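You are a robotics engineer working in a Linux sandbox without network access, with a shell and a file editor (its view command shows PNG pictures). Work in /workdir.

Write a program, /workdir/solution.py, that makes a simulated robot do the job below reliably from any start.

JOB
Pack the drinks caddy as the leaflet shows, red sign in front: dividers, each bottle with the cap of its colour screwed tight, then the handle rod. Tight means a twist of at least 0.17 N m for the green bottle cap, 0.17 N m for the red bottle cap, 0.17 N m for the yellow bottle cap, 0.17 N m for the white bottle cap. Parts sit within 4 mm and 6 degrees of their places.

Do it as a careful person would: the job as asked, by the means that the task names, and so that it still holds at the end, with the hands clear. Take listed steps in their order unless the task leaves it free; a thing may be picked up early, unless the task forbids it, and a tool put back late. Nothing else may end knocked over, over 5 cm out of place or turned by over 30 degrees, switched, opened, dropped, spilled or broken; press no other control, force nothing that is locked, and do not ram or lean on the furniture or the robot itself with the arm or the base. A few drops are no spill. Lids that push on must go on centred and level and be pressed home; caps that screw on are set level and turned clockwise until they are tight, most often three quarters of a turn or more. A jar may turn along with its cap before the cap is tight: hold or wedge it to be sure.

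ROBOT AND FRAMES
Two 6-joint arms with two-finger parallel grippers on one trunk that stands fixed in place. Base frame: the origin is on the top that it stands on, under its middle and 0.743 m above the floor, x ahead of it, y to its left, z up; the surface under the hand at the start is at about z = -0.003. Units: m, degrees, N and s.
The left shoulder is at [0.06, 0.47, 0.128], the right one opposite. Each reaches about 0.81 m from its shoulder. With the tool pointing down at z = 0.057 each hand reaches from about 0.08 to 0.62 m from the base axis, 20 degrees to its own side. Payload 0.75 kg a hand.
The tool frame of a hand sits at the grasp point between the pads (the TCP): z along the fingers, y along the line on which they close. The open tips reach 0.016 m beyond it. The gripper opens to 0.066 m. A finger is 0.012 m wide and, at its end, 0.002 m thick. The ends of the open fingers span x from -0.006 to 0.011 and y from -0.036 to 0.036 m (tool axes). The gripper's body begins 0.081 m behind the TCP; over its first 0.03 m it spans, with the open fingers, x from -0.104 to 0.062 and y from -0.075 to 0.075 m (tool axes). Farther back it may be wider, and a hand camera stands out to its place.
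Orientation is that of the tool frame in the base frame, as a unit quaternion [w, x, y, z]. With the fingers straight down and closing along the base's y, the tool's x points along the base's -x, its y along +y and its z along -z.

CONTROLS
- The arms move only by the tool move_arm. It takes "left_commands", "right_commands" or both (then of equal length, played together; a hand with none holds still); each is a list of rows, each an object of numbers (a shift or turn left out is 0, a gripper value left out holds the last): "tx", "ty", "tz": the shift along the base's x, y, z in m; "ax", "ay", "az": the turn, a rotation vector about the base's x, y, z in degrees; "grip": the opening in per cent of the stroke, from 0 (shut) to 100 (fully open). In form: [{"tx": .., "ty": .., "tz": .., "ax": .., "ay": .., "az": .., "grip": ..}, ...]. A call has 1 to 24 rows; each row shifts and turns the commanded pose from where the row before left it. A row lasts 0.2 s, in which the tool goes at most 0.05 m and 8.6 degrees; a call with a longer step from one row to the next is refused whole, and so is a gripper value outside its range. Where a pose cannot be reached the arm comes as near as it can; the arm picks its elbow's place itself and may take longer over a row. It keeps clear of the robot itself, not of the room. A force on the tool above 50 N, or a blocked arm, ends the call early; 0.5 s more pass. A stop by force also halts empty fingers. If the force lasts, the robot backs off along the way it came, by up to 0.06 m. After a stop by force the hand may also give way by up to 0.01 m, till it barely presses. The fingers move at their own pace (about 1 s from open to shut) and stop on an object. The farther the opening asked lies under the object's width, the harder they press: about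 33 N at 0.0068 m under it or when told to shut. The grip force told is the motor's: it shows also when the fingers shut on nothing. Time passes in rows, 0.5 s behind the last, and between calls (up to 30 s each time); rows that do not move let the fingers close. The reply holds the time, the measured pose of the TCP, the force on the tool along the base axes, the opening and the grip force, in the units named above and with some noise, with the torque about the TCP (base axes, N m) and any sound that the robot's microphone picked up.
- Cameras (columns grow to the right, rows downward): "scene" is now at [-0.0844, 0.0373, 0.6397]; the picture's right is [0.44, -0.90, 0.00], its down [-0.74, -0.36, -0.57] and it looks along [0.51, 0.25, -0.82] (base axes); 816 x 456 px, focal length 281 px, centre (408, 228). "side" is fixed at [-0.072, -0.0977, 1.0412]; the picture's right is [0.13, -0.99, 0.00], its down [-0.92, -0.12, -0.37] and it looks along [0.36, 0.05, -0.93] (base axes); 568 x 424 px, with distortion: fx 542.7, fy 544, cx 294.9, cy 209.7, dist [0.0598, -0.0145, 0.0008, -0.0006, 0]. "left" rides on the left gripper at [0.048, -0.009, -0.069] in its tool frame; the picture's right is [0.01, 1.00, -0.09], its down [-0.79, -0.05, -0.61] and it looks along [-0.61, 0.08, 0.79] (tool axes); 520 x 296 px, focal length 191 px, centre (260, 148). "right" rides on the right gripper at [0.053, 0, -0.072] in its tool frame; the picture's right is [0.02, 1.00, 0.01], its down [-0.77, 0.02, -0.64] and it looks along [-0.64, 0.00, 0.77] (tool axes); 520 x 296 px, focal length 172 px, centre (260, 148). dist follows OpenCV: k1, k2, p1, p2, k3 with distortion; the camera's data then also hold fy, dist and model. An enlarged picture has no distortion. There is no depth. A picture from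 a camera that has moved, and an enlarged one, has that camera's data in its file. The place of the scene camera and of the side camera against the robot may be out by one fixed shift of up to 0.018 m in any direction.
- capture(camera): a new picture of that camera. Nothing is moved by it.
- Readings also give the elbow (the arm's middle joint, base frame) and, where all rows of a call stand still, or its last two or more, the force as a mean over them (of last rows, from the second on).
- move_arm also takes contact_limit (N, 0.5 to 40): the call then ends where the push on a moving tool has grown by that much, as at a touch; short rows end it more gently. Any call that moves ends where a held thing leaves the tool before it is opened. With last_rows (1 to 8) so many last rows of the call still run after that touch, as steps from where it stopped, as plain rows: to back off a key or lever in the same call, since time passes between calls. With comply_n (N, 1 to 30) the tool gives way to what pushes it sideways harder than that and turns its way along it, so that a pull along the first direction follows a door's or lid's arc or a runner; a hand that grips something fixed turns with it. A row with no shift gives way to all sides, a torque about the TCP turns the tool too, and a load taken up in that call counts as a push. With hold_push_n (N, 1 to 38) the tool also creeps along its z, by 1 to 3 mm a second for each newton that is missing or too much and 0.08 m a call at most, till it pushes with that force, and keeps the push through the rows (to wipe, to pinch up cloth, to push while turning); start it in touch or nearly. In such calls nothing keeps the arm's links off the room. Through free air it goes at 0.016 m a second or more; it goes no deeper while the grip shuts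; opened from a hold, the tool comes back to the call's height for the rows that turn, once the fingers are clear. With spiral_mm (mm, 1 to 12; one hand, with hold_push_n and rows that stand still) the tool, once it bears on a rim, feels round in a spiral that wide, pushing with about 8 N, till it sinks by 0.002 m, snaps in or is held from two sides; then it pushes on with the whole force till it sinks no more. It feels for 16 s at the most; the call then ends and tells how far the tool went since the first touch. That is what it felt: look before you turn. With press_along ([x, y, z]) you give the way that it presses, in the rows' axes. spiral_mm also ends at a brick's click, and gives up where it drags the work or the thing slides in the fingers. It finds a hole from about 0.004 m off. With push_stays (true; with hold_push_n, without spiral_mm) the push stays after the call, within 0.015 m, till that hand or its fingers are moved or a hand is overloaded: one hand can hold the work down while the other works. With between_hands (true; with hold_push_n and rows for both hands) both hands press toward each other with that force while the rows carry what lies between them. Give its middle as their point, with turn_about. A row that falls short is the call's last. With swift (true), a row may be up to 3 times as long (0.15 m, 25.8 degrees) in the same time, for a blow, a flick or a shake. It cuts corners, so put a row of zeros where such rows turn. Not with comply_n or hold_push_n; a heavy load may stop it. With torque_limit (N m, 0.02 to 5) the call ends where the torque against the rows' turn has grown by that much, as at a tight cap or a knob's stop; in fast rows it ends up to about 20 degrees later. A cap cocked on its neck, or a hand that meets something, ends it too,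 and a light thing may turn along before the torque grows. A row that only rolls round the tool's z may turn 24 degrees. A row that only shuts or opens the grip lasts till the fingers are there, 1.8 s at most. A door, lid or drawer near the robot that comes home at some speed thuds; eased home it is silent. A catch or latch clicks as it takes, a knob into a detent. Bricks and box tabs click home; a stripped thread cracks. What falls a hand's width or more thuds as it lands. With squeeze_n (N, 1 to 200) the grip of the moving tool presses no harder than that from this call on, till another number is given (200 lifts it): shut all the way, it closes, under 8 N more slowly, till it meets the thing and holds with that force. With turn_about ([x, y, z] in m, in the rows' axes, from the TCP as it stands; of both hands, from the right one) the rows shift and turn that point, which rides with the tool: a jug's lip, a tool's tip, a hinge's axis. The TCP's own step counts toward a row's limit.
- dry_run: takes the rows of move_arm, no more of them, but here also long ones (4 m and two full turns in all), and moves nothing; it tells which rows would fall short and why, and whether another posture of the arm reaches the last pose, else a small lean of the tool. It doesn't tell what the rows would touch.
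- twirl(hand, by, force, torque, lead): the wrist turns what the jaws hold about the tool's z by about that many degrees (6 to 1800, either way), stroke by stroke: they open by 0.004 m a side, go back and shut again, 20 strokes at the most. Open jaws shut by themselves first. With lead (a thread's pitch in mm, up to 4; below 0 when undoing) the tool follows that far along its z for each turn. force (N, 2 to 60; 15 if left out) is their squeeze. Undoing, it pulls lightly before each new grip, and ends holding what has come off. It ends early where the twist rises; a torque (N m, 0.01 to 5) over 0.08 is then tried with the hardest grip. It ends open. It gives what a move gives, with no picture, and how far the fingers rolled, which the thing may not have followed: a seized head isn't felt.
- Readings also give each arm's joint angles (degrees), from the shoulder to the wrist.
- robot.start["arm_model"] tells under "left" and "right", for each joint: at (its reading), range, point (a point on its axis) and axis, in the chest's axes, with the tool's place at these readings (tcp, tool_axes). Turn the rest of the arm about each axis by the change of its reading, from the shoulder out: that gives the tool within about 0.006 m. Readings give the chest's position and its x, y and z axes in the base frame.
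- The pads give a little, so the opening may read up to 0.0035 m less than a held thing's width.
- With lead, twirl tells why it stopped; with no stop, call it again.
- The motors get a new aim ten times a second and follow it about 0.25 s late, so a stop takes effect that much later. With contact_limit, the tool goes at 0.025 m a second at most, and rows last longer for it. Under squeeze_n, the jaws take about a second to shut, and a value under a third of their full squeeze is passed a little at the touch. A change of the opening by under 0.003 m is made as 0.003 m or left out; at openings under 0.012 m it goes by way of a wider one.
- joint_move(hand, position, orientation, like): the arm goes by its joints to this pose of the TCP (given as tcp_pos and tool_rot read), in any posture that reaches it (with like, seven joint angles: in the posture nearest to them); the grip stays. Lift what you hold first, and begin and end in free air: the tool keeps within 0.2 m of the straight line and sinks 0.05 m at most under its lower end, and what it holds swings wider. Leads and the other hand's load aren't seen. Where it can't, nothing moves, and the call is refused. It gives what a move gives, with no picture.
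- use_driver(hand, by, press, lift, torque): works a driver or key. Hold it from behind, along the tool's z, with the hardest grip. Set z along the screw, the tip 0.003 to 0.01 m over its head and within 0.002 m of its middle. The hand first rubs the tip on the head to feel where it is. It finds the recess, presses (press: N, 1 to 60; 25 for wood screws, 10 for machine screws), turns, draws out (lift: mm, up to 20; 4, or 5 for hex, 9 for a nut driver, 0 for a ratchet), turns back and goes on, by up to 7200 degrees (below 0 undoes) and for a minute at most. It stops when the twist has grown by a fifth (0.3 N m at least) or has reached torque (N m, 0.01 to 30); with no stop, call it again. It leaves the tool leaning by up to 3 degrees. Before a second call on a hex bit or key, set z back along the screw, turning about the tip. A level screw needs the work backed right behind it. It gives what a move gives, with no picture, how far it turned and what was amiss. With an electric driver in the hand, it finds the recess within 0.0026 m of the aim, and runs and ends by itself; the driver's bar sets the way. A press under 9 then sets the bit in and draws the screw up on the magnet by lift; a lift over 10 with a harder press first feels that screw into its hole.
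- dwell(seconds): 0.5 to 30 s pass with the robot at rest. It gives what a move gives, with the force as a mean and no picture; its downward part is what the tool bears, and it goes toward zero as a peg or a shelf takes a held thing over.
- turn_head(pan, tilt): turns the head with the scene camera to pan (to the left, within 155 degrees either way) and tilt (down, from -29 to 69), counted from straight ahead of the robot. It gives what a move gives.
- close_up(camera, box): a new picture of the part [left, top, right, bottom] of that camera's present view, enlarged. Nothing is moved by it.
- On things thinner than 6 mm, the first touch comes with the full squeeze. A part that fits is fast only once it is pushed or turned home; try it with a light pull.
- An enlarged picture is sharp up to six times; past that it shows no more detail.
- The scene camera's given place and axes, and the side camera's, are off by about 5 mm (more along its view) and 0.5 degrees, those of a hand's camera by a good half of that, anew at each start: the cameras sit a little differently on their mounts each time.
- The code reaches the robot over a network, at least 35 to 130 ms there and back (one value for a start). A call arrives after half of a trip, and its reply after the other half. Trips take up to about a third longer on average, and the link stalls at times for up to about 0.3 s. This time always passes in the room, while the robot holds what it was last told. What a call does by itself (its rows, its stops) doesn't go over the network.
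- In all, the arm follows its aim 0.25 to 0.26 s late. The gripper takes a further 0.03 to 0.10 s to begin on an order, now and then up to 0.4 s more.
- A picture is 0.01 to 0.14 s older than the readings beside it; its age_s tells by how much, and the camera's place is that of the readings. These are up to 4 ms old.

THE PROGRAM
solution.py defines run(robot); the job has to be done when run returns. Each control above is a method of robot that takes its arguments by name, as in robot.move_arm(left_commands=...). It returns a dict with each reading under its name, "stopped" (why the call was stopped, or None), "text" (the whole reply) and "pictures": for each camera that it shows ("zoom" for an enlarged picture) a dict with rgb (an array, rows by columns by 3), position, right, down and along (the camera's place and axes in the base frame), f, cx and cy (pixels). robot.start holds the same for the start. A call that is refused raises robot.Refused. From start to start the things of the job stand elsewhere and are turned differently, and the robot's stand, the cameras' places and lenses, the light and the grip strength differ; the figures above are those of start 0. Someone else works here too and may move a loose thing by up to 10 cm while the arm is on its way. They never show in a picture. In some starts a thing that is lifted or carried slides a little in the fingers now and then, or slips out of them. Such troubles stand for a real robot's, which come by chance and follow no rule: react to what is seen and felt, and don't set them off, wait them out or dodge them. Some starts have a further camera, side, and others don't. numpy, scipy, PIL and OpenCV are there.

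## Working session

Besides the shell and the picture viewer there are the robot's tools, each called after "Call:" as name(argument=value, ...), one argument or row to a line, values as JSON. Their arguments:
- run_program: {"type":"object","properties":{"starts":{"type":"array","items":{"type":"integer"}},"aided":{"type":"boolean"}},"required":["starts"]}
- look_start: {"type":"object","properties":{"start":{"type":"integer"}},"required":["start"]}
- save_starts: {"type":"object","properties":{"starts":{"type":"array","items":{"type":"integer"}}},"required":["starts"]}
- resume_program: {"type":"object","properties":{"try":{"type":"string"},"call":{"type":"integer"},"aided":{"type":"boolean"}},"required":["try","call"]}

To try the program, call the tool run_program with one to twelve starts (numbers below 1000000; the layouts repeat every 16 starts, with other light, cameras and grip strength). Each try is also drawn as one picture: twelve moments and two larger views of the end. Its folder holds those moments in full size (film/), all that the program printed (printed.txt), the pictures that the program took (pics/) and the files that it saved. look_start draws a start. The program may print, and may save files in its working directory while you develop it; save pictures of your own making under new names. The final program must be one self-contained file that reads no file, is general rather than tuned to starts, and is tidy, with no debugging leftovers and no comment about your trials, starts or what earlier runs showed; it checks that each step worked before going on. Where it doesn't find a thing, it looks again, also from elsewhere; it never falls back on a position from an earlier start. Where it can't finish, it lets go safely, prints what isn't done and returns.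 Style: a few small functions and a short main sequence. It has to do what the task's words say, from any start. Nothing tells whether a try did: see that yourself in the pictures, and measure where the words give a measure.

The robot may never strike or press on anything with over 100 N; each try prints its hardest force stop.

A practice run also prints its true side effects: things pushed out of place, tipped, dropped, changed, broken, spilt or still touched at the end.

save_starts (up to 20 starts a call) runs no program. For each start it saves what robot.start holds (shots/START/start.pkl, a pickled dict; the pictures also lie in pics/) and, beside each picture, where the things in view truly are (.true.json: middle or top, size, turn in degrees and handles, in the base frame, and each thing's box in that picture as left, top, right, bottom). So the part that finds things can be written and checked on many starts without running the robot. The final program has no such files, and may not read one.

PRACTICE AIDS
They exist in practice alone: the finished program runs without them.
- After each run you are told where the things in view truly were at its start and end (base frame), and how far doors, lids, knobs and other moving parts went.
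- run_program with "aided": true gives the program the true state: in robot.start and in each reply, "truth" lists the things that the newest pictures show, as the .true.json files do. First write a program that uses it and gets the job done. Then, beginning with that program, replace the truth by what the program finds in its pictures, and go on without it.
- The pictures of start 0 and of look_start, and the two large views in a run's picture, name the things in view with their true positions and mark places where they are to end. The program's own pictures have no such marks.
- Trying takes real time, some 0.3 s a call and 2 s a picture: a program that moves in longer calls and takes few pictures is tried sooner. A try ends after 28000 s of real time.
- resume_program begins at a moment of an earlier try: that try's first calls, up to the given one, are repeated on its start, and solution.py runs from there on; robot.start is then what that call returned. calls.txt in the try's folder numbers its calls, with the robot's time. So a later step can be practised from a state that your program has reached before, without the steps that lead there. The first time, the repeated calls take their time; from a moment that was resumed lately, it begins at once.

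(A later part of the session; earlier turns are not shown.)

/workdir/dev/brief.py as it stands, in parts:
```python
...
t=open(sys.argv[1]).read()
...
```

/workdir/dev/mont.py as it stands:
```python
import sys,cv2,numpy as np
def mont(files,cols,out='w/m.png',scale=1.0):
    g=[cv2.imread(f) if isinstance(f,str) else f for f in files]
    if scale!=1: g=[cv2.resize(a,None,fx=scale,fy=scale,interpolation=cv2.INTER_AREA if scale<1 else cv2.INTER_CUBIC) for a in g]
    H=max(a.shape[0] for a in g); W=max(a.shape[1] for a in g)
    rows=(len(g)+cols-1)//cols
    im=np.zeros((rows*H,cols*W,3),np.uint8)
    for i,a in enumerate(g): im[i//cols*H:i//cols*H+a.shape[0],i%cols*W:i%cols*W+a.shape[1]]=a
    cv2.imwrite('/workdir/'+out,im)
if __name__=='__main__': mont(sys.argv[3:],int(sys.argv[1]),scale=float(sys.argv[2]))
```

```bash
cd /workdir && grep -n "choose\|DONE" w/mock/6/log.txt | sed -n 7,22p | cut -c1-200; (OMP_NUM_THREADS=1 python3 dev/mock.py 8 9 10 11 > w/m1.txt 2>&1 & OMP_NUM_THREADS=1 python3 dev/mock.py 12 13 14 15 > w/m2.txt 2>&1; wait; cat w/m1.txt w/m2.txt | cut -c1-700); cat dev/t21.py; python3 dev/t21.py
```

```text
20:choose long divider 0.93 left at [-18.34   0.    58.08] z [-0.07  0.   -1.  ] x [ 0.    1.   -0.07] 0.6s
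46:DONE est [ 0.    0.   41.78  0.  ] 4s
48:choose short divider 0.81 left at [30.57  0.   58.08] z [-0.28  0.   -0.96] x [0.96 0.   0.28] 0.8s
50:choose short divider 0.88 left at [30.57  0.   58.08] z [-0.28  0.   -0.96] x [0.96 0.   0.28] 0.8s
66:DONE est [ 0.    0.   41.78 90.  ] 5s
68:choose green bottle 1.12 right at [  0.     0.   124.31] z [ 0.22 -0.13 -0.97] x [-0.48 -0.84 -0.26] 0.3s
69:choose green bottle 1.12 right at [  0.     0.   124.31] z [ 0.22 -0.13 -0.97] x [-0.48 -0.84 -0.26] 0.3s
71:choose green bottle 1.15 right at [  0.     0.   124.31] z [ 0.22 -0.13 -0.97] x [-0.48 -0.84 -0.26] 0.3s
87:DONE est [-31.08 -26.8   71.33   0.  ] 3s
89:choose red bottle 0.49 right at [  0.     0.   124.31] z [ 0.    0.71 -0.71] x [-0.71 -0.   -0.71] 0.1s
90:choose red bottle 0.96 right at [  0.     0.   124.31] z [ 0.    0.71 -0.71] x [-0.   -0.71 -0.71] 0.1s
92:choose red bottle 1.01 right at [  0.     0.   124.31] z [ 0.    0.71 -0.71] x [-0.   -0.71 -0.71] 0.1s
97:choose red bottle 1.12 right at [  0.     0.   124.31] z [ 0.22  0.13 -0.97] x [-0.48  0.84 -0.26] 0.3s
99:choose red bottle 1.15 right at [  0.     0.   124.31] z [ 0.22  0.13 -0.97] x [-0.48  0.84 -0.26] 0.3s
117:DONE est [ 31.08 -26.8   71.33  -0.  ] 7s
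119:choose yellow bottle 0.70 right at [  0.     0.   124.31] z [ 0.5  -0.   -0.87] x [-0.    0.87  0.5 ] 0.1s
8 calls 1061 {('right', None, 'yellow cap'): (3.3, 635)} []
9 calls 1066 {} []
10 calls 1023 {('right', None, 'yellow cap'): (2.9, 611)} []
11 calls 1065 {} []
12 calls 983 {('right', None, 'yellow cap'): (2.9, 613)} []
13 calls 984 {('right', None, 'yellow cap'): (2.9, 606)} []
14 calls 1027 {} []
15 calls 1024 {('right', 'slack'): (-0.25, 186, '[  1.     8.04 114.65 -25.22]', '[ 0.39 -0.07  0.32]')} []
exec(open('/workdir/dev/lib.py').read())
rig,arm,part,views,d=replay(f'/workdir/runs/031_start3/k044.pkl','after')
def send(self,rows):
    T=self.read
    for r in rows: T=nudged(T,r[0],r[1])
    self.read=T; self.seat=nudged(T,*self.error)
Arm.send=send
_m=Arm.move
def move(self,goal,*a):
    ps=self.line(self.T,goal,0.02)
    print('to',goal[:3,3]*1000,'x',goal[:3,0],'room',[int(clearances(rig,T,4,self.load).min()) for T in ps],'slack',np.array([self.slack(T) for T in ps]).min().round(2))
    _m(self,goal,*a)
Arm.move=move
behold=lambda *a,**k:None
def enter(*a): raise SystemExit
arm.reach(raised(arm.T,0.02))
t=time.time()
try: insert_divider(rig,arm.load)
finally: print(time.time()-t)
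to [149.14 -41.77 123.77] x [0.98 0.   0.18] room [-1, -1, 0] slack 1.35
to [149.14 -41.77 180.27] x [0.98 0.   0.18] room [0, 0, 1, 18] slack 0.76
to [159.18 -36.72 188.41] x [0.99 0.01 0.14] room [18, 25] slack 0.79
to [152.85 -39.34 184.3 ] x [0.99 0.01 0.14] room [25, 21] slack 0.79
to [148.76 -41.04 181.64] x [0.99 0.01 0.14] room [21, 19] slack 0.79
0.4864215850830078
```

```bash
cd /workdir && grep -n "^#1[78][0-9]\|^   #1[789][0-9]\|choose" w/mock/15/log.txt | sed -n 7,20p | cut -c1-200; echo;  sed -n 119,130p w/mock/6/log.txt | cut -c1-200
```

```text
48:choose short divider 0.85 left at [-30.88   0.    58.66] z [ 0.28 -0.   -0.96] x [0.96 0.   0.28] 0.7s
50:choose short divider 0.88 left at [-30.88   0.    58.66] z [ 0.28 -0.   -0.96] x [0.96 0.   0.28] 0.8s
65:#171 v0 look left short divider 0.80  corr [0. 0. 0.] [0. 0. 0.] 0s
68:choose green bottle 1.11 right at [  0.     0.   125.56] z [ 0.22 -0.13 -0.97] x [-0.48 -0.84 -0.26] 0.2s
69:choose green bottle 1.11 right at [  0.     0.   125.56] z [ 0.22 -0.13 -0.97] x [-0.48 -0.84 -0.26] 0.2s
70:#176 v0 look right green bottle 0.80  corr [0. 0. 0.] [0. 0. 0.] 0s
71:choose green bottle 1.15 right at [  0.     0.   125.56] z [ 0.22 -0.13 -0.97] x [-0.48 -0.84 -0.26] 0.2s
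72:#178 v0 look right green bottle 0.80  corr [0. 0. 0.] [0. 0. 0.] 0s
73:   #183 feed True 1.4,6.1,-23.2 F1.0 | 1.0,4.5,-17.4 F1.0 | 0.7,3.0,-11.6 F1.0 | 0.3,1.5,-5.8 F1.0 | 0.0,0.0,-0.0 F1.0 turn [ 0.  0. -0.]
76:   #195 feed True 9.3,9.3,-7.9 F0.5 | 4.4,4.4,-3.8 F0.5 | -0.4,-0.4,0.3 F0.5 turn [-0. -0. -0.]
91:choose red bottle 1.10 right at [  0.     0.   125.56] z [ 0.22  0.13 -0.97] x [-0.48  0.84 -0.26] 0.3s
92:choose red bottle 1.10 right at [  0.     0.   125.56] z [ 0.22  0.13 -0.97] x [-0.48  0.84 -0.26] 0.3s
94:choose red bottle 1.15 right at [  0.     0.   125.56] z [ 0.22  0.13 -0.97] x [-0.48  0.84 -0.26] 0.3s
114:choose yellow bottle 1.12 right at [  0.     0.   125.56] z [ 0.25  0.07 -0.97] x [-0.25  0.93  0.26] 0.3s

choose yellow bottle 0.70 right at [  0.     0.   124.31] z [ 0.5  -0.   -0.87] x [-0.    0.87  0.5 ] 0.1s
choose yellow bottle 0.70 right at [  0.     0.   124.31] z [ 0.5  -0.   -0.87] x [-0.    0.87  0.5 ] 0.1s
#324 v0 look right yellow bottle 0.80  corr [0. 0. 0.] [0. 0. 0.] 0s
choose yellow bottle 0.75 right at [  0.     0.   124.31] z [ 0.5  -0.   -0.87] x [-0.    0.87  0.5 ] 0.1s
#326 v0 look right yellow bottle 0.80  corr [0. 0. 0.] [0. 0. 0.] 0s
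   #331 feed True 0.2,12.0,-20.8 F0.9 | 0.2,9.0,-15.6 F0.9 | 0.1,6.0,-10.4 F0.9 | 0.1,3.0,-5.2 F0.9 | 0.0,-0.0,0.0 F0.9 turn [0. 0. 0.]
grip 25.0
#337 v0 look right caddy 0.80 load 0.80 est [ -9.86  48.01 168.58   0.  ] corr [0. 0. 0.] [0. 0. 0.] 0s
   #341 feed True -15.6,15.6,0.0 F0.0 | -9.9,9.9,0.0 F0.0 | -4.2,4.2,-0.0 F0.0 | 1.1,-1.1,0.0 F0.0 turn [ 0. -0.  0.]
#343 v0 look right caddy 0.80 load 0.80 est [-32.14  25.74 168.58   0.  ] corr [0. 0. 0.] [0. 0. 0.] 0s
   #347 feed True 0.2,-0.2,-11.0 F1.0 | 0.0,-0.0,-7.0 F1.0 | 0.0,-0.0,-3.0 F1.0 | 0.0,-0.0,1.0 F1.0 turn [ 0. -0. -0.]
#349 v0 look right caddy 0.80 load 0.80 est [-31.08  26.8  152.58   0.  ] corr [0. 0. 0.] [0. 0. 0.] 0s
```

Call:
run_program(
  starts=[0,1,2,3],
  aided=true,
)

```text
start 0: the program ran to its end; ended at 2003 s after 2110 calls; force stops 1, the hardest at 56 N; side effects: none; picture: runs/032_start0/film.png
truly, at the start (base frame, m): drinks caddy middle [0.231, -0.067, 0.096], turned -118.0 degrees; long pale divider middle [0.345, 0.263, 0.04], turned -127.0 degrees; short dark divider middle [0.341, 0.192, 0.04], turned 177.0 degrees; cane juice bottle middle [0.503, -0.119, 0.065], turned 55.0 degrees; rose drink bottle middle [0.494, -0.048, 0.065], turned -9.0 degrees; turmeric drink bottle middle [0.416, -0.023, 0.065], turned -97.0 degrees; coconut milk bottle middle [0.413, -0.117, 0.065], turned 61.0 degrees; handle rod middle [0.349, 0.334, 0.025], turned 177.0 degrees; green bottle cap middle [0.314, 0.108, 0.016], turned 149.0 degrees; red bottle cap middle [0.423, 0.136, 0.016], turned 68.0 degrees; yellow bottle cap middle [0.364, 0.12, 0.016], turned -163.0 degrees; white bottle cap middle [0.254, 0.117, 0.016], turned 6.0 degrees; divider board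 middle [0.343, 0.228, 0.01], turned -3.0 degrees; bottle tray middle [0.454, -0.08, 0.004], turned -99.0 degrees; packed snack box middle [0.689, 0.19, 0.228], turned -88.0 degrees; packed snack box middle [0.699, 0.188, 0.171], turned -90.0 degrees
truly, at the end (base frame, m): drinks caddy middle [0.193, -0.044, 0.096], turned -89.0 degrees; long pale divider middle [0.194, -0.044, 0.037], turned -89.0 degrees; short dark divider middle [0.193, -0.043, 0.037], turned -179.0 degrees; cane juice bottle middle [0.166, -0.013, 0.067], turned 91.0 degrees; rose drink bottle middle [0.169, -0.079, 0.067], turned -89.0 degrees; turmeric drink bottle middle [0.218, -0.013, 0.067], turned -88.0 degrees; coconut milk bottle middle [0.221, -0.075, 0.067], turned -91.0 degrees; handle rod middle [0.193, -0.045, 0.177], turned 91.0 degrees; green bottle cap middle [0.166, -0.013, 0.125], turned -70.0 degrees; red bottle cap middle [0.169, -0.079, 0.124], turned 121.0 degrees; yellow bottle cap middle [0.218, -0.013, 0.126], turned -169.0 degrees; white bottle cap middle [0.221, -0.075, 0.124], turned 79.0 degrees; divider board middle [0.343, 0.228, 0.01], turned -3.0 degrees; red checked towel middle [0.082, -0.682, 0.019], its own corners [[0.181, -0.636, 0.007], [0.108, -0.709, -0.002], [-0.016, -0.765, -0.002], [0.119, -0.631, 0.016]], 20% lying open

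start 1: the program ran to its end; ended at 1789 s after 1749 calls; force stops 0; side effects: none; picture: runs/032_start1/film.png
truly, at the start (base frame, m): drinks caddy middle [0.206, -0.065, 0.099], turned -76.0 degrees; long pale divider middle [0.256, 0.25, 0.041], turned -47.0 degrees; short dark divider middle [0.27, 0.174, 0.041], turned -178.0 degrees; cane juice bottle middle [0.45, -0.132, 0.066], turned -124.0 degrees; rose drink bottle middle [0.432, -0.022, 0.066], turned 8.0 degrees; turmeric drink bottle middle [0.366, -0.117, 0.066], turned 117.0 degrees; coconut milk bottle middle [0.364, -0.042, 0.066], turned -84.0 degrees; handle rod middle [0.263, 0.323, 0.025], turned -178.0 degrees; green bottle cap middle [0.308, 0.107, 0.015], turned 113.0 degrees; red bottle cap middle [0.252, 0.109, 0.015], turned -36.0 degrees; yellow bottle cap middle [0.192, 0.106, 0.015], turned 157.0 degrees; white bottle cap middle [0.374, 0.1, 0.015], turned -162.0 degrees; bottle tray middle [0.406, -0.09, 0.002], turned -82.0 degrees; divider board middle [0.268, 0.211, 0.009], turned 2.0 degrees; packed snack box middle [0.616, 0.211, 0.23], turned -96.0 degrees; packed snack box middle [0.627, 0.208, 0.17], turned -98.0 degrees
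truly, at the end (base frame, m): drinks caddy middle [0.217, -0.034, 0.099], turned -155.0 degrees; long pale divider middle [0.217, -0.033, 0.038], turned -155.0 degrees; short dark divider middle [0.217, -0.033, 0.038], turned 115.0 degrees; cane juice bottle middle [0.234, 0.008, 0.069], turned -156.0 degrees; rose drink bottle middle [0.172, -0.025, 0.069], turned -155.0 degrees; turmeric drink bottle middle [0.26, -0.043, 0.069], turned -156.0 degrees; coconut milk bottle middle [0.203, -0.073, 0.069], turned 23.0 degrees; handle rod middle [0.264, 0.329, 0.025], turned -178.0 degrees; green bottle cap middle [0.234, 0.008, 0.129], turned -159.0 degrees; red bottle cap middle [0.172, -0.025, 0.129], turned -163.0 degrees; yellow bottle cap middle [0.26, -0.043, 0.129], turned -4.0 degrees; white bottle cap middle [0.203, -0.073, 0.129], turned -10.0 degrees; divider board middle [0.268, 0.217, 0.009], turned 2.0 degrees

start 2: the program ran to its end; ended at 1832 s after 1825 calls; force stops 0; side effects: none; picture: runs/032_start2/film.png
truly, at the start (base frame, m): drinks caddy middle [0.189, -0.062, 0.089], turned -85.0 degrees; long pale divider middle [0.262, 0.282, 0.034], turned 177.0 degrees; short dark divider middle [0.264, 0.192, 0.034], turned 74.0 degrees; cane juice bottle middle [0.369, -0.019, 0.058], turned -98.0 degrees; rose drink bottle middle [0.411, -0.107, 0.058], turned -123.0 degrees; turmeric drink bottle middle [0.43, -0.035, 0.058], turned 15.0 degrees; coconut milk bottle middle [0.351, -0.1, 0.058], turned -97.0 degrees; handle rod middle [0.268, 0.336, 0.018], turned 175.0 degrees; green bottle cap middle [0.336, 0.138, 0.01], turned 173.0 degrees; red bottle cap middle [0.164, 0.118, 0.01], turned -10.0 degrees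; yellow bottle cap middle [0.221, 0.127, 0.01], turned 142.0 degrees; white bottle cap middle [0.275, 0.122, 0.01], turned -66.0 degrees; divider board middle [0.258, 0.23, 0.004], turned -5.0 degrees; bottle tray middle [0.396, -0.064, -0.003], turned -97.0 degrees; leaflet middle [0.625, -0.197, 0.12], turned -88.0 degrees; packed snack box middle [0.594, 0.236, 0.213], turned -81.0 degrees
truly, at the end (base frame, m): drinks caddy middle [0.189, -0.035, 0.089], turned -89.0 degrees; long pale divider middle [0.188, -0.034, 0.031], turned 91.0 degrees; short dark divider middle [0.189, -0.034, 0.031], turned -179.0 degrees; cane juice bottle middle [0.164, -0.003, 0.06], turned -90.0 degrees; rose drink bottle middle [0.164, -0.066, 0.06], turned 92.0 degrees; turmeric drink bottle middle [0.217, -0.004, 0.06], turned 88.0 degrees; coconut milk bottle middle [0.216, -0.065, 0.06], turned -90.0 degrees; handle rod middle [0.189, -0.035, 0.17], turned 91.0 degrees; green bottle cap middle [0.164, -0.003, 0.117], turned 25.0 degrees; red bottle cap middle [0.164, -0.066, 0.117], turned -127.0 degrees; yellow bottle cap middle [0.217, -0.004, 0.117], turned -102.0 degrees; white bottle cap middle [0.216, -0.065, 0.117], turned 132.0 degrees; divider board middle [0.258, 0.23, 0.004], turned -5.0 degrees

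start 3: the program ran to its end; ended at 2318 s after 2323 calls; force stops 0; side effects: none; picture: runs/032_start3/film.png
truly, at the start (base frame, m): drinks caddy middle [0.187, -0.064, 0.101], turned -112.0 degrees; long pale divider middle [0.318, 0.244, 0.043], turned -146.0 degrees; short dark divider middle [0.311, 0.169, 0.043], turned 75.0 degrees; cane juice bottle middle [0.458, -0.074, 0.068], turned -7.0 degrees; rose drink bottle middle [0.342, -0.13, 0.068], turned 112.0 degrees; turmeric drink bottle middle [0.363, -0.047, 0.068], turned -143.0 degrees; coconut milk bottle middle [0.428, -0.15, 0.068], turned 130.0 degrees; handle rod middle [0.31, 0.316, 0.027], turned 175.0 degrees; green bottle cap middle [0.391, 0.135, 0.017], turned -135.0 degrees; red bottle cap middle [0.207, 0.113, 0.017], turned 113.0 degrees; yellow bottle cap middle [0.267, 0.074, 0.017], turned 172.0 degrees; white bottle cap middle [0.321, 0.09, 0.017], turned 0.0 degrees; divider board middle [0.301, 0.204, 0.011], turned -5.0 degrees; packed snack box middle [0.643, 0.174, 0.22], turned -92.0 degrees; bottle tray middle [0.403, -0.091, 0.004], turned -99.0 degrees; packed snack box middle [0.654, 0.171, 0.168], turned -95.0 degrees
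truly, at the end (base frame, m): drinks caddy middle [0.19, -0.035, 0.101], turned -89.0 degrees; long pale divider middle [0.19, -0.034, 0.04], turned -89.0 degrees; short dark divider middle [0.19, -0.035, 0.04], turned 1.0 degrees; cane juice bottle middle [0.162, -0.001, 0.071], turned -88.0 degrees; rose drink bottle middle [0.155, -0.07, 0.073], turned 91.0 degrees; turmeric drink bottle middle [0.217, -0.002, 0.071], turned -90.0 degrees; coconut milk bottle middle [0.2, -0.07, 0.108], turned 93.0 degrees; handle rod middle [0.31, 0.316, 0.027], turned 175.0 degrees; green bottle cap middle [0.162, -0.001, 0.131], turned 41.0 degrees; red bottle cap middle [0.145, -0.07, 0.133], turned -116.0 degrees; yellow bottle cap middle [0.217, -0.002, 0.132], turned 21.0 degrees; white bottle cap middle [0.173, -0.071, 0.162], turned 13.0 degrees; divider board middle [0.301, 0.204, 0.011], turned -5.0 degrees
```

```bash
cd /workdir; for s in 0 2; do echo == $s; cat runs/032_start$s/printed.txt | head; python3 dev/brief.py runs/032_start$s/log.txt | sed 's/v[0-9]*:\.[0-9]*\(\/\.[0-9]*\)\? //g' | sed 's/r[0-9.-]*:-\?\.[0-9]* //g' | cut -c1-600; done
```

```text
== 0
ALL0.57 chr1.15 chr1.15 chr1.21 g8.7 BLOCK(-8.0,F13.5) <#54 v10 caddy [187 -41 -1] -89 moved [ 2 -1 -0] [ 0 -0 0] ([0.19, -0.044, 0.096], -90.0)> DONE est [ 0. 0. 99.3 0. ] true [ 0. 0. 99. 0.] tilt 0 44s |1 55
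 chl0.78 chl0.83 <ALIAS long divider [-0.07 0.59 14.76] [-0.03 -0.03 -0.18]> g3.9 DONE est [ 0.6 0.3 41.9 -0.2] true [ 1. 1. 40. 0.] tilt 0 67s |2 123
 chl0.80 <ALIAS short divider [-0.28 -0.48 14.99] [ 0.01 -0. -0.13]> chl0.87 g3.9 v40:.69/.66!2,-1,2,-0t3 v42:.68/.61!1,-1,2,-0t3 v44:.68/.64!1,-1,1,-0t5 v46:.70/.66!1,-0,1,-1t4 BLOCK(-9.5,F6.4) <ALIAS short divider [-0.21 -0.04 -4.8 ] [ 0.05 0.01 -0.12]> v48:.71/.63!3,-2,-3,-1t5 v50:.70/.62!2,-1,2,0t6 <ALIAS short divider [-0.03 0.07 -4.64] [ 0.1 0.01 -0.23]> v52:.66/.64!3,-1,-0,-1t6 v54:.66/.70!2,-2,2,-0t6 <#183 caddy 2 3 0 0 0> BLOCK(-10.7,F7.2) v56:.67/.67!2,-2,3,-1t6 <#193 caddy 4 0 0 -1 0> v58:.70/.62!2,-1,3,-0t6 v60:.67/.63!2,-2,2,-1t6 v62:.67/.65!3,-1,2,-1t5 BLOCK(-11.5,F10.0) v64:.67/
 chr1.06 chr1.06 chr1.14 g25.8 v131:.76/.62!0,0,2,1t1 DONE est [-30.8 -25.9 71.2 -0.4] true [-32.4 -25.4 70. -1. ] tilt 0 83s |4 559
 chr0.53 chr0.53 chr0.57 g26.4 <#577 STOP> <Trouble: stopped in row 3 (right hand): the force on the tool passed its limit at 56 N (the readings are from after the stop); the> <#578 yellow bottle -15 4 0 -12 0> <#579 v148 caddy [187 -39 -2] -89 moved [-0 0 -0] [ 0 0 -0 ] ([0.19, -0.043, 0.096], -89.0)> v150:.75/.62!1,1,1,0t3 DONE est [ 31.4 -25.2 71.4 -0.2 ] true [ 30.5 -25.5 70. 0. ] tilt 0 84s |5 630
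 chr1.00 chr1.00 ALL0.57 chr1.07 g26.0 v168:.77/.63!2,2,0,0t0 v170:.76/.68!4,2,2,0t1 v172:.76/.66!4,2,2,0t0 v174:.77/.62!3,2,1,1t0 v176:.78/.62!3,1,0,1t0 v178:.79/.65!2,2,2,1t1 DONE est [-32.1 28.6 71.8 0.0] true [-34.5 27.6 70. -1. ] tilt 0 64s |6 693
 chr0.93 chr0.93 ALL0.56 chr0.96 ALL0.44 <Trouble: the white bottle is not as expected.> <#708 v183 caddy [187 -39 -2] -89 moved [ 0 0 -0] [ 0 -0 0 ] ([0.19, -0.043, 0.096], -89.0)> chr0.92 chr0.92 chr0.99 g25.4 v188:.76/.58!1,1,2,2t4 v196:.72/.59!0,1,2,-1t2 v200:.72/.56!-0,0,2,-0t1 DONE est [31.4 26.6 72.7 0.4] true [31.4 26.4 70. 0. ] tilt 0 100s |7 775
 chl0.66 chl0.73 g33.9 DONE est [-32.2 -23.8 134.4 -33.0] true [-33.4 -24.4 134. -60. ] tilt 0 66s |8 830
 chl0.61 chl0.65 g33.7 v220:.69/.67!-0,1,2,-68t3 v222:.72/.67!1,1,2,-68t3 v224:.73/.67!1,1,2,-68t3 v226:.71/.69!1,1,2,-68t3 BLOCK(-1.5,F11.2) DONE est [ 29.6 -23.6 134.6 -31.7] true [ 29.5 -24.5 134. 41. ] tilt 0 68s |9 885
 chl0.68 chl0.72 g33.1 v236:.68/.77!0,1,-0,-15t3 v238:.64/.81!1,0,1,-15t4 DONE est [-35.2 29.7 134.6 -46.4 ] true [-35.4 29.6 134. -31. ] tilt 0 70s |10 941
 chl0.54 chl0.57 g33.7 v254:.66/.61!1,1,2,-6t2 v256:.67/.60!1,0,3,-5t2 BLOCK(-8.7,F7.1) v258:.79/.61!0,0,2,-8t5 DONE est [ 32.3 26.0 135.5 -12.5 ] true [ 32.4 26.4 134. 1. ] tilt 0 61s |11 993
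 chl1.21 chl1.21 g31.3 chr0.71 chr0.82 DONE est [-28.9 -22.6 129.4 -1.7] true [-28.4 -22.5 128. 18. ] tilt 0 272s |12 1174
 chl1.21 chl1.21 g31.3 chr0.23 chr0.38 DONE est [ 32.4 -28.5 128.5 -5.9] true [ 34.5 -28.6 127. 24. ] tilt 0 288s |13 1354
 chl1.21 chl1.21 g31.3 chr0.68 chr0.83 <#1494 caddy 4 0 0 1 0> DONE est [-30.2 26.9 130.2 7.8] true [-31.5 26.5 129. -69. ] tilt 0 232s |14 1508
 chl1.21 chl1.21 g31.3 chr0.70 <Trouble: the white bottle is not as expected.> <#1541 v295 caddy [190 -40 -2] -88 moved [ 3 -1 -0] [-0 -0 0] ([0.193, -0.044, 0.096], -89.0)> chl1.21 chl1.21 g31.3 chr0.70 chr0.77 DONE est [ 31.3 27.7 128.1 -4.5] true [ 31.5 28.4 127. -8. ] tilt 0 330s |15 1732
 chr0.67 chr0.63 g33.3 <settle 8 [ 4.3 -0.2 1.3]> <settle 4 [-0.3 -0.2 0.2]> DONE est [-31.4 -27.1 72.1 -0.8] true [-31.4 -27.4 70. 0. ] tilt 0 47s |16 1768
 chr0.88 chr0.97 g33.7 <settle 8 [0.7 0.2 0.5]> <settle 5 [ 0.2 0.5 -0.3]> chr0.75 chr0.77 g33.9 <settle 8 [0.9 0.4 1.9]> <settle 3 [ 0.2 0.2 -0.5]> DONE est [ 33.4 -25.3 71.4 -1.9 ] true [ 34.5 -24.6 70. 0. ] tilt 0 79s |17 1841
 chr0.84 chr0.89 g33.5 v347:.74/.75!0,-1,2,0t0 <settle 8 [0.6 2.2 2. ]> v349:.73/.66!1,-0,2,-3t0 <settle 8 [ 1.9 -0.6 -0.2]> chr0.90 chr0.87 g33.3 v357:.74/.77!1,-0,3,1t0 <settle 8 [-0.6 1.4 -0.1]> v359:.74/.75!1,1,3,-0t1 <settle 8 [1.9 0.6 0.7]> DONE est [-30.7 25.7 72.8 1.2] true [-30.5 25.5 70. 1. ] tilt 0 104s |18 1928
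 chr0.54 chr0.64 g33.3 v369:.78/.26!0,-0,4,2t0 <Trouble: the caddy is not as expected.> <#1952 v370 caddy [191 -41 -2] -88 moved [-0 -0 0] [-0 -0 -0] ([0.193, -0.044, 0.096], -89.0)> v372:.71/.69!0,-0,2,2t0 <settle 8 [ 1.2 -2.3 -4.3]> <settle 8 [-0.6 1.6 1.4]> DONE est [31.7 26.4 71.7 -1.4] true [31.4 27.4 70. -2. ] tilt 0 71s |19 1976
 chl0.89 chl0.94 g12.4 <ALIAS rod [ 0.31 -5.89 -0.19] [0.01 0.01 0.01]> v380:.72/.83!2,0,2,-1t8 v382:.72/.84!1,-0,2,0t8 v384:.73/.82!1,0,2,0t8 v386:.73/.81!2,0,2,-0t8 v388:.74/.82!1,0,1,-0t8 v390:.73/.79!-0,0,2,-0t8 v392:.73/.79!-0,0,2,-0t8 v394:.72/.78!0,-0,1,-0t8 v396:.72/.78!0,-0,1,-0t8 v398:.73/.78!-0,0,1,-0t8 v400:.75/.78!-0,0,1,-0t8 v402:.72/.73!-0,1,1,-0t8 chl0.51 chl0.54 g12.4 v408:.70/.77!0,-1,1,-0t12 v410:.69/.72!0,-0,1,0t18 v412:.72/.75!1,-1,1,-0t18 v414:.71/.75!-0,1,2,-0t18 v416:.70/.83!-1,1,1,0t18 <settle 4 [ 0.2 -0.2 -0.2]> v418:.70/.79!-0,0,1,-0t18 DONE est [ 1.1 0.3 179.5 -0.1]
== 2
ALL0.55 chl1.08 chr1.17 chr1.17 chr1.21 g8.9 v7:.62/.62!0,0,-3,0t1 v9:.63/.63!0,0,-3,0t1 BLOCK(-1.2,F9.1) <#55 v10 caddy [183 -40 -6] -89 moved [-1 -0 -0] [-0 -0 0] ([0.19, -0.035, 0.089], -89.0)> DONE est [-0. 0. 97.4 0. ] true [-0. 0. 99. 0.] tilt 0 55s |1 56
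 chl0.83 chl0.89 g3.8 v14:.67/.79!1,0,-2,0t1 v16:.66/.80!1,-0,-2,0t1 v20:.69/.80!0,-1,-2,1t0 v28:.70/.84!0,-1,-2,0t1 v30:.73/.85!-0,0,-2,-0t1 v32:.72/.88!0,1,-2,-0t1 <ALIAS long divider [-0.55 0.29 4.78] [-0. 0. 0.11]> <Trouble: the long divider is not down in its slots.> <#136 v37 caddy [183 -39 -5 ] -89 moved [-0 -0 0] [-0 -0 0] ([0.191, -0.034, 0.089], -89.0)> chl0.39 chl0.12 g3.8 v43:.66/.76!-0,-0,-2,1t1 v51:.67/.80!0,0,-2,-0t1 v53:.67/.79!1,-0,-2,-0t1 v55:.67/.81!1,1,-3,1t2 v57:.67/.84!1,0,-3,0t2 v59:.69/.86!1,1,-3,-0t2 <#193 caddy 0 4 0 0 0> v61:.69/.88!1,0,-4,0t1 v63:.68/.89!1,1,-3,-1t0
 chl0.74 chl0.84 g3.8 v69:.68/.70!-0,-0,-2,-1t2 v71:.67/.70!-0,0,-2,-1t1 v73:.71/.73!0,-0,-2,-0t0 v75:.71/.74!-0,0,-2,0t0 DONE est [-0.3 0.7 40.2 89.6 ] true [ 0. 0. 41. -90.] tilt 0 81s |3 267
 chr1.11 chr1.11 ALL0.52 chr1.15 ALL0.55 g26.0 <RELOCATE [('yellow bottle', True)] False [0. 0. 0.] [0. 0. 0.] 0s> v85:.76/.59!0,1,-2,-0t1 DONE est [-28.9 -26.5 69.9 -0.4] true [-29.4 -26.4 70. 1. ] tilt 0 72s |4 331
 chr1.13 chr1.13 ALL0.54 chr1.15 ALL0.52 g26.0 v101:.73/.60!-2,1,-2,0t4 v103:.76/.57!-3,0,-2,-0t0 v105:.77/.62!-3,0,-1,-0t0 v107:.77/.60!-2,-0,-0,-1t1 v109:.79/.60!-2,0,-2,-1t1 DONE est [ 32.2 -25.6 69.7 -0.8] true [ 32.5 -25.5 70. 0. ] tilt 0 70s |5 394
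 chr1.08 chr1.08 ALL0.52 chr1.15 ALL0.54 g30.3 <Trouble: the fingers missed the yellow bottle.> <#419 v118 caddy [183 -36 -5] -89 moved [-0 0 0] [ 0 -0 0 ] ([0.19, -0.031, 0.089], -89.0)> chr1.08 chr1.08 chr1.13 g26.0 DONE est [-30.3 26.8 70.4 0.2] true [-30.5 27.5 70. 0. ] tilt 0 92s |6 478
 chr1.09 chr1.09 chr1.11 g25.5 v140:.73/.63!0,-1,-2,-0t3 v142:.76/.61!1,-0,-2,0t2 DONE est [29.3 24.7 70.2 0.6] true [29.4 26.4 70. 1. ] tilt 0 76s |7 542
 chl0.66 chl0.71 g34.1 v156:.69/.76!-1,1,-3,7t1 v158:.70/.72!-1,1,-2,7t4 v160:.72/.79!-0,1,-3,7t4 v162:.74/.74!0,1,-2,8t5 BLOCK(-0.6,F12.3) DONE est [-29.1 -26.4 132.7 15.5 ] true [-29.4 -27.4 134. 9. ] tilt 0 68s |8 597
 chl0.58 chl0.63 ALL0.58 g34.1 v170:.73/.72!-0,1,-3,11t2 v172:.68/.69!0,0,-3,11t1 v174:.68/.69!0,1,-2,11t0 v176:.70/.71!0,1,-2,11t0 DONE est [ 31.6 -25.0 132.4 41.6] true [ 32.5 -25.5 134. 33. ] tilt 0 61s |9 647
 chl0.65 chl0.68 g34.1 v184:.74/.75!0,-1,-3,39t3 v186:.72/.73!-0,-1,-3,39t2 v188:.68/.77!0,0,-2,38t2 v190:.72/.78!0,-1,-3,39t3 v192:.75/.74!1,-1,-2,39t2 BLOCK(0.1,F10.1) v194:.78/.77!0,-1,-3,42t1 DONE est [-30.1 27.7 132.6 -75.9] true [-30.5 28.5 134. 62. ] tilt 0 76s |10 710
 chl0.60 chl0.62 g34.4 v200:.68/.74!0,-1,-2,65t2 v204:.75/.60!-1,-1,-3,66t2 DONE est [ 29.7 25.1 134.3 2.9] true [ 29.4 26.4 134. -66. ] tilt 0 66s |11 757
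 chl1.21 chl1.21 g32.0 chr0.64 chr0.71 DONE est [-31.8 -24.0 125.8 -2.1 ] true [-32.4 -24.4 127. -65. ] tilt 0 391s |12 972
 chl1.21 chl1.21 g32.0 chr0.34 chr0.51 DONE est [ 33.6 -27.3 125.4 0.1] true [ 34.5 -28.6 127. -38. ] tilt 0 322s |13 1173
 chl1.21 chl1.21 g32.0 chr0.74 chr0.83 <#1337 yellow cap -8 -9 1 0 6> <#1337 yellow bottle -4 -4 2 12 6> g0.0 <Trouble: the fingers missed the yellow cap.> <#1343 yellow cap 5 11 -2 0 -6> <#1343 yellow bottle 2 6 -2 3 -6> <#1351 v237 caddy [182 -39 -5 ] -89 moved [-1 -2 0] [-0 0 -0] ([0.189, -0.034, 0.089], -89.0)> chl1.21 chl1.21 g32.0 chr0.74 chr0.62 DONE est [-29.2 28.0 127.1 -2.0] true [-29.5 28.5 127. -13. ] tilt 0 409s |14 1420
 chl1.21 chl1.21 g32.2 chr0.90 chr0.96 <#1583 caddy -1 -4 0 0 0> DONE est [ 29.6 26.7 126.3 1.3] true [ 30.4 26.4 127. 41. ] tilt 0 357s |15 1639
 DONE est [-31.6 -24.7 69.8 -1.7] true [-32.4 -24.4 70. -1. ] tilt 0 3s |16 1641
 chr0.81 chr0.86 g34.1 <settle 8 [0.2 0.1 1.6]> <settle 8 [-0.1 -1.3 -1.9]> DONE est [ 29.8 -25.4 70.2 0.2] true [ 30.5 -25.5 70. 1. ] tilt 0 46s |17 1685
 DONE est [-29.6 27.9 69.3 -1.6] true [-30.5 28.5 70. -3. ] tilt 0 2s |18 1687
 DONE est [30.0 24.5 69.5 -0.6] true [30.4 26.4 70. -1. ] tilt 0 3s |19 1689
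 chl0.87 chl0.92 g12.5 v279:.73/.85!2,1,-2,-0t9 v281:.72/.83!3,1,-2,-0t4 v283:.74/.81!3,-0,-2,0t5 v285:.73/.82!2,1,-2,0t5 v287:.73/.82!2,0,-2,0t5 v289:.72/.78!2,-0,-2,0t5 v291:.73/.79!2,-0,-3,0t5 v293:.74/.77!2,0,-1,0t4 v295:.74/.76!2,1,-1,-0t4 v297:.73/.74!1,1,-2,-0t4 v299:.73/.77!1,1,-2,-0t4 v301:.73/.75!1,1,-2,-0t4 chl0.76 chl0.72 g12.5 v307:.70/.80!1,0,-2,-0t1 v309:.69/.73!1,0,-2,0t2 v313:.72/.77!2,-0,-2,-0t1 <settle 8 [ 0.4 0.9 -1. ]> DONE est [ -0.0 0.3 177.8 -0.1] true [ 0. 0. 180. 0.] tilt 1 170s |20 1819
```

```bash
cd /workdir && cat > dev/b.sh <<'E'
#!/bin/bash
# b.sh run_dir [from] [to] : compact log
python3 /workdir/dev/brief.py /workdir/runs/$1/log.txt "${@:2}" | sed 's/v[0-9]*:\.[0-9]*\(\/\.[0-9]*\)\?\(![-0-9,]*t[0-9]*\)\? //g; s/r[0-9.-]*:-\?\.[0-9]* //g; s/ALL0\.5[0-9] //g; s/<settle [^>]*> //g; s/ch[lr][01]\.[0-9]* //g; s/<#\([0-9]*\) v[0-9]* caddy [^>]*> /<#\1 fc> /g; s/DONE est \[[^]]*\] true/DONE/; s/ tilt 0 / /' | cut -c1-${W:-700}
E
chmod +x dev/b.sh; sed -i 's/l\[:900\]/l[:9000]/' dev/brief.py; for s in 1 3; do echo == $s; W=1200 dev/b.sh 032_start$s; done
```

```text
== 1
g8.8 BLOCK(-7.7,F5.9) <#61 fc> DONE [ 0. 0. 104. 0.] 44s |1 62
 g4.0 DONE [-1. 0. 43. 0.] 65s |2 132
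 g4.0 DONE [ 0. 0. 43. -90.] 66s |3 197
 g25.7 DONE [-35. -28. 74. -1.] 85s |4 267
 g26.5 DONE [ 32. -28. 74. 0.] 82s |5 339
 <Trouble: the yellow bottle is not as expected.> <#354 fc> g26.0 BLOCK(0.2,F7.5) DONE [-35. 29. 74. -2.] 95s |6 422
 g25.7 DONE [30. 29. 74. -1.] 79s |7 486
 g33.8 BLOCK(-1.7,F11.7) BLOCK(-0.9,F12.4) DONE [-35. -28. 142. -62.] 76s |8 546
 g33.8 BLOCK(-1.7,F7.0) BLOCK(-1.2,F11.3) DONE [ 34. -29. 142. -65.] 77s |9 605
 g33.8 BLOCK(-1.2,F10.8) DONE [-33. 29. 142. 81.] 75s |10 666
 g33.3 DONE [ 30. 28. 142. -90.] 60s |11 716
 g31.8 DONE [-33. -28. 134. -4.] 308s |12 924
 g31.8 DONE [ 34. -28. 134. -7.] 297s |13 1132
 g31.8 DONE [-35. 25. 134. -26.] 318s |14 1330
 g31.8 DONE [ 32.9 32.1 134. -34. ] 370s |15 1550
 g34.3 g34.3 DONE [-33.0 -27.1 74. 0. ] 87s |16 1624
 DONE [ 33.9 -26.8 74. 0. ] 3s |17 1626
 g33.8 DONE [-32.9 27.8 74. -1. ] 42s |18 1665
 g34.3 <ALIAS white bottle [ 0.01 -0. 0.14] [12.21 1.91 99.1 ]> <#1696 caddy 1 -5 0 -9 0> <#1697 caddy 4 2 0 -9 0> <#1698 caddy 6 2 0 -10 0> <#1699 caddy 8 1 0 -8 0> <#1699 rod 1 5 0 0 0> <#1700 caddy 5 2 0 -7 0> <#1701 caddy 8 2 0 -12 0> <#1702 caddy 4 0 0 -9 0> ALL0.31 <Trouble: the white bottle is not as expected.> <RELOCATE [('caddy', True)] True [-0.91 -3. 0.63] [-0.65 -1.25 95.49] 6s> <#1715 fc> <Trouble: the caddy is not as expected.> <#1723 fc> <Trouble: the caddy is not as expected.> <#1733 fc> <Trouble: the caddy is not as expected.> <#1741 fc> <Trouble: the caddy is not as expected.> <Stopped: giving up on the white bottle. Not done: straighten (white bottle), insert rod (rod)>
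== 3
<#15 caddy -67 29 0 2 0> ALL0.27 <Trouble: the caddy is not as expected.> g9.0 BLOCK(-3.6,F10.4) <#60 fc> DONE [ 0. 0. 104. 0.] 74s |1 61
 g4.0 DONE [ 0. 0. 43. 0.] 72s |2 137
 <ALIAS short divider [ 0.03 0.02 10. ] [0. 0. 0.02]> g4.0 DONE [ -0.9 1.0 43. -89. ] 70s |3 202
 g26.0 DONE [-34.4 -23.4 74. 0. ] 98s |4 278
 g26.3 DONE [ 32.5 -24.5 74. 0. ] 76s |5 344
 g25.2 DONE [-32.4 30.5 74. -3. ] 74s |6 411
 ALL0.49 <Trouble: the white bottle is not as expected.> <#420 fc> g25.2 DONE [28.4 27.5 74. 0. ] 92s |7 485
 g33.3 BLOCK(-6.3,F6.9) DONE [-33.4 -23.4 140. 76. ] 80s |8 543
 g33.8 BLOCK(-9.5,F7.0) DONE [ 34.5 -25.6 140. -84. ] 75s |9 597
 g33.6 DONE [-32.5 28.5 140. 2. ] 86s |10 662
 g35.5 BLOCK(0.9,F10.5) <Trouble: the white cap does not sit on its bottle.> <#725 fc> ALL0.57/.63!-2,-0,-0,-22t7 ALL0.58/.73!-1,-0,2,-23t1 <Trouble: the white cap does not sit on its bottle.> <#775 fc> ALL0.58/.65 <Trouble: the white bottle is not as expected.> <#817 fc> <ALIAS white bottle [ 0.08 -0.05 -0.09] [ 1.82 -2. 40.06]> BLOCK(-8.3,F9.6) BLOCK(-8.1,F12.2) DONE [ 28.4 23.5 140. 45. ] 313s |11 861
 g31.8 DONE [-29.4 -24.4 134. -49. ] 270s |12 1039
 g31.8 DONE [ 37.4 -29.6 134. -29. ] 315s |13 1232
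 g31.8 DONE [-30.4 29.5 135. -69. ] 258s |14 1392
 g31.8 DONE [ 35.4 23.3 134. -82. ] 240s |15 1546
 g33.8 DONE [-34.4 -27.4 74. 1. ] 45s |16 1583
 g34.1 g33.8 DONE [ 33.5 -25.5 74. 1. ] 96s |17 1664
 g33.6 g33.6 g33.3 g33.6 <Trouble: the yellow bottle stands askew.> <#1820 fc> g33.6 g33.3 g33.6 g33.6 <Trouble: the yellow bottle stands askew.> <#1971 fc> g33.8 g33.6 g33.6 g33.3 <Trouble: the yellow bottle stands askew.> <#2123 fc> g33.6 g33.6 g33.6 DONE [-32.5 27.5 74. -1. ] 702s |18 2234
 <ALIAS white bottle [-0.58 0.22 -0.13] [-3.35 -0.12 59.97]> <Trouble: the white bottle is not as expected.> <#2246 fc> g33.8 <Trouble: the caddy is not as expected.> <#2268 fc> <Trouble: the caddy is not as expected.> <#2282 fc> <Trouble: the caddy is not as expected.> <#2295 fc> <Trouble: the caddy is not as expected.> <Stopped: giving up on the white bottle. Not done: straighten (white bottle), insert rod (rod)> BLOCK(-59.8,F34.7) <#2316 white cap 10 -1 5 0 -7> <#2316 white bottle 3 -1 2 6 -7> <#2317 red cap -16 0 1 0 8> <#2317 white cap -30 -2 -15 0 14> <#2317 red bottle -7 0 2 -2 8> <#2317 white bottle -17 -1 -9 -5 14>
```

```bash
cd /workdir && W=2500 dev/b.sh 032_start0 "CHECKPOINT 2 " "CHECKPOINT 3 "; sed -n '/CHECKPOINT 2 /,/CHECKPOINT 3 /p' runs/032_start0/log.txt | sed -n 1,32p | cut -c1-250
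```

```text
|2 123
 <ALIAS short divider [-0.28 -0.48 14.99] [ 0.01 -0. -0.13]> g3.9 BLOCK(-9.5,F6.4) <ALIAS short divider [-0.21 -0.04 -4.8 ] [ 0.05 0.01 -0.12]> <ALIAS short divider [-0.03 0.07 -4.64] [ 0.1 0.01 -0.23]> <#183 caddy 2 3 0 0 0> BLOCK(-10.7,F7.2) <#193 caddy 4 0 0 -1 0> BLOCK(-11.5,F10.0) <#209 caddy 4 2 0 0 0> <#224 caddy 5 0 0 -1 0> BLOCK(-11.6,F7.9) <#235 caddy 5 3 0 0 0> <#249 caddy 4 0 0 0 0> BLOCK(-12.0,F5.7) <#260 caddy 4 1 0 -1 0> <#262 caddy 4 0 0 0 0> BLOCK(-10.7,F6.6) <#285 caddy 4 1 0 -1 0> BLOCK(-10.5,F6.7) <#311 caddy 4 2 0 0 0> <#324 caddy 3 2 0 0 0> <#332 caddy 0 4 0 0 0> BLOCK(-8.5,F10.6) <#336 caddy 0 4 0 0 0> <Trouble: the short divider does not go in.> <RELOCATE [('caddy', True)] False [0. 0. 0.] [0. 0. 0.] 5s> <#345 fc> <Trouble: the caddy cannot be found.> <RELOCATE [('caddy', True)] True [-48.87 -80.16 -2.79] [ -0.61 -5.1 166.04] 5s> <#349 fc> g8.7 ALL0.56/.67 ALL0.57/.67 BLOCK(-6.8,F14.6) <#395 fc> BLOCK(8.2,F4.5) DONE [-1.0 -0.9 40. 89. ] 388s
CHECKPOINT 2 123 time 137.7
choose short divider 0.80 left at [-30.46   0.    57.87] z [ 0.28 -0.   -0.96] x [ 0.96 -0.    0.28] 0.8s
ALIAS short divider [-0.28 -0.48 14.99] [ 0.01 -0.   -0.13]
#129 v37 look left short divider 0.81  corr [-1.88  2.65  4.71] [ 0.53 -0.14 -1.05] 1s
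choose short divider 0.87 left at [-30.46   0.    57.87] z [ 0.28 -0.   -0.96] x [ 0.96 -0.    0.28] 0.8s
#131 v38 look left short divider 0.86  corr [ 0.03  0.78 -0.7 ] [-0.03  0.07 -0.04] 1s
   #138 feed True -8.3,0.3,-25.2 F2.2 | -5.5,0.5,-18.9 F2.0 | -2.8,0.7,-12.8 F2.6 | -1.0,0.3,-8.6 F1.4 | -0.5,0.1,-5.8 F2.1 | -0.4,-0.2,-1.2 F1.6 | 0.4,-0.3,0.9 F3.0 turn [ 0.17  0.31 -0.04]
grip 3.9
#146 v40 look left caddy 0.69 load 0.66 est [  2.83   6.11 120.83 -89.07] true [  1.   7. 119. -89.] tilt 3 corr [ 2.2  -4.66 -1.74] [-0.9  -0.72  1.47] 1s
   #149 feed True -0.5,1.7,-2.6 F0.4 | -0.5,0.2,-3.0 F1.6 | -0.1,1.1,-0.1 F1.6 turn [-0.01  0.09 -0.11]
#151 v42 look left caddy 0.68 load 0.61 est [  1.22  -0.13 133.23  89.84] true [  0.   1. 131. -90.] tilt 3 corr [0.   0.83 1.49] [-0.35  0.1  -0.16] 1s
   #158 feed True 0.6,1.6,-28.4 F-1.4 | 0.5,0.8,-24.0 F-0.4 | 0.2,-0.3,-18.9 F2.7 | 0.3,-0.3,-12.8 F2.2 | 0.3,-0.1,-8.8 F2.8 | 0.6,-0.2,-1.6 F2.1 | 1.9,0.1,4.3 F2.2 turn [-0.42 -0.23  0.37]
#160 v44 look left caddy 0.68 load 0.64 est [ 0.47 -1.53 97.37 89.67] true [ -1.  -1.  96. -90.] tilt 5 corr [ 0.61 -0.26 -0.5 ] [ 0.01  0.03 -0.08] 1s
   #161 feed True -0.1,-1.7,4.4 F0.7 turn [-0.5  -0.47 -0.46]
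#163 v46 look left caddy 0.70 load 0.66 est [ -1.63  -0.3   88.35 -89.8 ] true [ -3.   0.  87. -89.] tilt 4 corr [-0.19  0.34  0.01] [ 0.03  0.11 -0.14] 1s
   #166 feed False -0.1,-0.4,-9.6 F3.8 | -0.8,0.9,-9.5 F5.3 | -1.1,1.2,-9.5 F6.4 turn [0.58 0.48 0.  ]
ALIAS short divider [-0.21 -0.04 -4.8 ] [ 0.05  0.01 -0.12]
#168 v48 look left caddy 0.71 load 0.63 est [  0.79  -0.91  84.18 -89.89] true [ -2.   1.  87. -89.] tilt 5 corr [ 0.03 -0.09  0.21] [-0.18 -0.14 -0.17] 1s
   #172 feed True 1.2,-1.5,19.0 F2.8 | 0.2,-1.8,11.1 F2.3 | 0.1,0.5,1.1 F2.5 | -0.1,0.8,0.4 F0.4 turn [0.   0.14 0.2 ]
#174 v50 look left caddy 0.70 load 0.62 est [  1.11  -0.93 112.14 -89.75] true [ -1.   0. 110. -90.] tilt 6 corr [-0.15 -0.71  0.09] [ 0.18 -0.03  0.3 ] 1s
   #175 feed True 2.0,1.5,-0.5 F1.0 turn [-0.54  0.44  0.19]
ALIAS short divider [-0.03  0.07 -4.64] [ 0.1   0.01 -0.23]
#177 v52 look left caddy 0.66 load 0.64 est [  1.69  -1.72 100.52  89.48] true [ -1.  -1. 101. -90.] tilt 6 corr [0.05 0.63 0.16] [-0.16 -0.05 -0.07] 1s
   #179 feed True 1.2,0.8,-4.9 F0.5 | 0.5,-1.8,1.6 F1.1 turn [-0.47  0.03  0.05]
#181 v54 look left caddy 0.66 load 0.70 est [-1.58 -0.9  92.78 89.71] true [ -4.   1.  91. -90.] tilt 6 corr [0.2  0.48 0.06] [-0.23  0.38 -0.29] 1s
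   #183 MOVED caddy 2 3 0 0 0
   #187 feed False 0.8,-0.1,-12.0 F0.9 | -0.1,-0.1,-12.4 F0.4 | -1.3,0.9,-11.3 F0.4 | -1.5,0.7,-11.3 F-0.3 | -1.7,0.7,-10.9 F3.5 | -1.7,0.5,-10.7 F7.2 turn [ 0.35  0.42 -0.02]
#189 v56 look left caddy 0.67 load 0.67 est [  0.26  -1.82  90.65 -89.66] true [ -2.   0.  88. -89.] tilt 6 corr [-0.25 -0.43  0.05] [ 0.17 -0.05  0.2 ] 1s
   #193 MOVED caddy 4 0 0 -1 0
   #193 feed True 2.1,-0.9,17.5 F0.9 | 2.3,-0.9,12.3 F2.6 | 0.8,-0.4,6.6 F2.5 | -0.3,-0.8,0.4 F2.7 turn [-0.53  0.08 -0.17]
#195 v58 look left caddy 0.70 load 0.62 est [  0.44  -0.66 107.86 -89.27] true [ -2.    -0.03 105.   -89.  ] tilt 6 corr [ 0.18 -0.96  0.21] [ 0.28 -0.33  0.19] 1s
   #196 feed True 0.6,1.4,4.5 F1.5 turn [-0.82  0.46  0.06]
```

```bash
cd /workdir && ls runs/032_start0/v04[3-8]* runs/032_start0/v03[78]* && python3 dev/mont.py 2 1 runs/032_start0/v038* runs/032_start0/v040* runs/032_start0/v045* runs/032_start0/v046* runs/032_start0/v055* runs/032_start0/v056*
```

```text
runs/032_start0/v037_short_divider.jpg
runs/032_start0/v038_short_divider.jpg
runs/032_start0/v043_caddy.jpg
runs/032_start0/v044_caddy.jpg
runs/032_start0/v045_caddy.jpg
runs/032_start0/v046_caddy.jpg
runs/032_start0/v047_caddy.jpg
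runs/032_start0/v048_caddy.jpg
```

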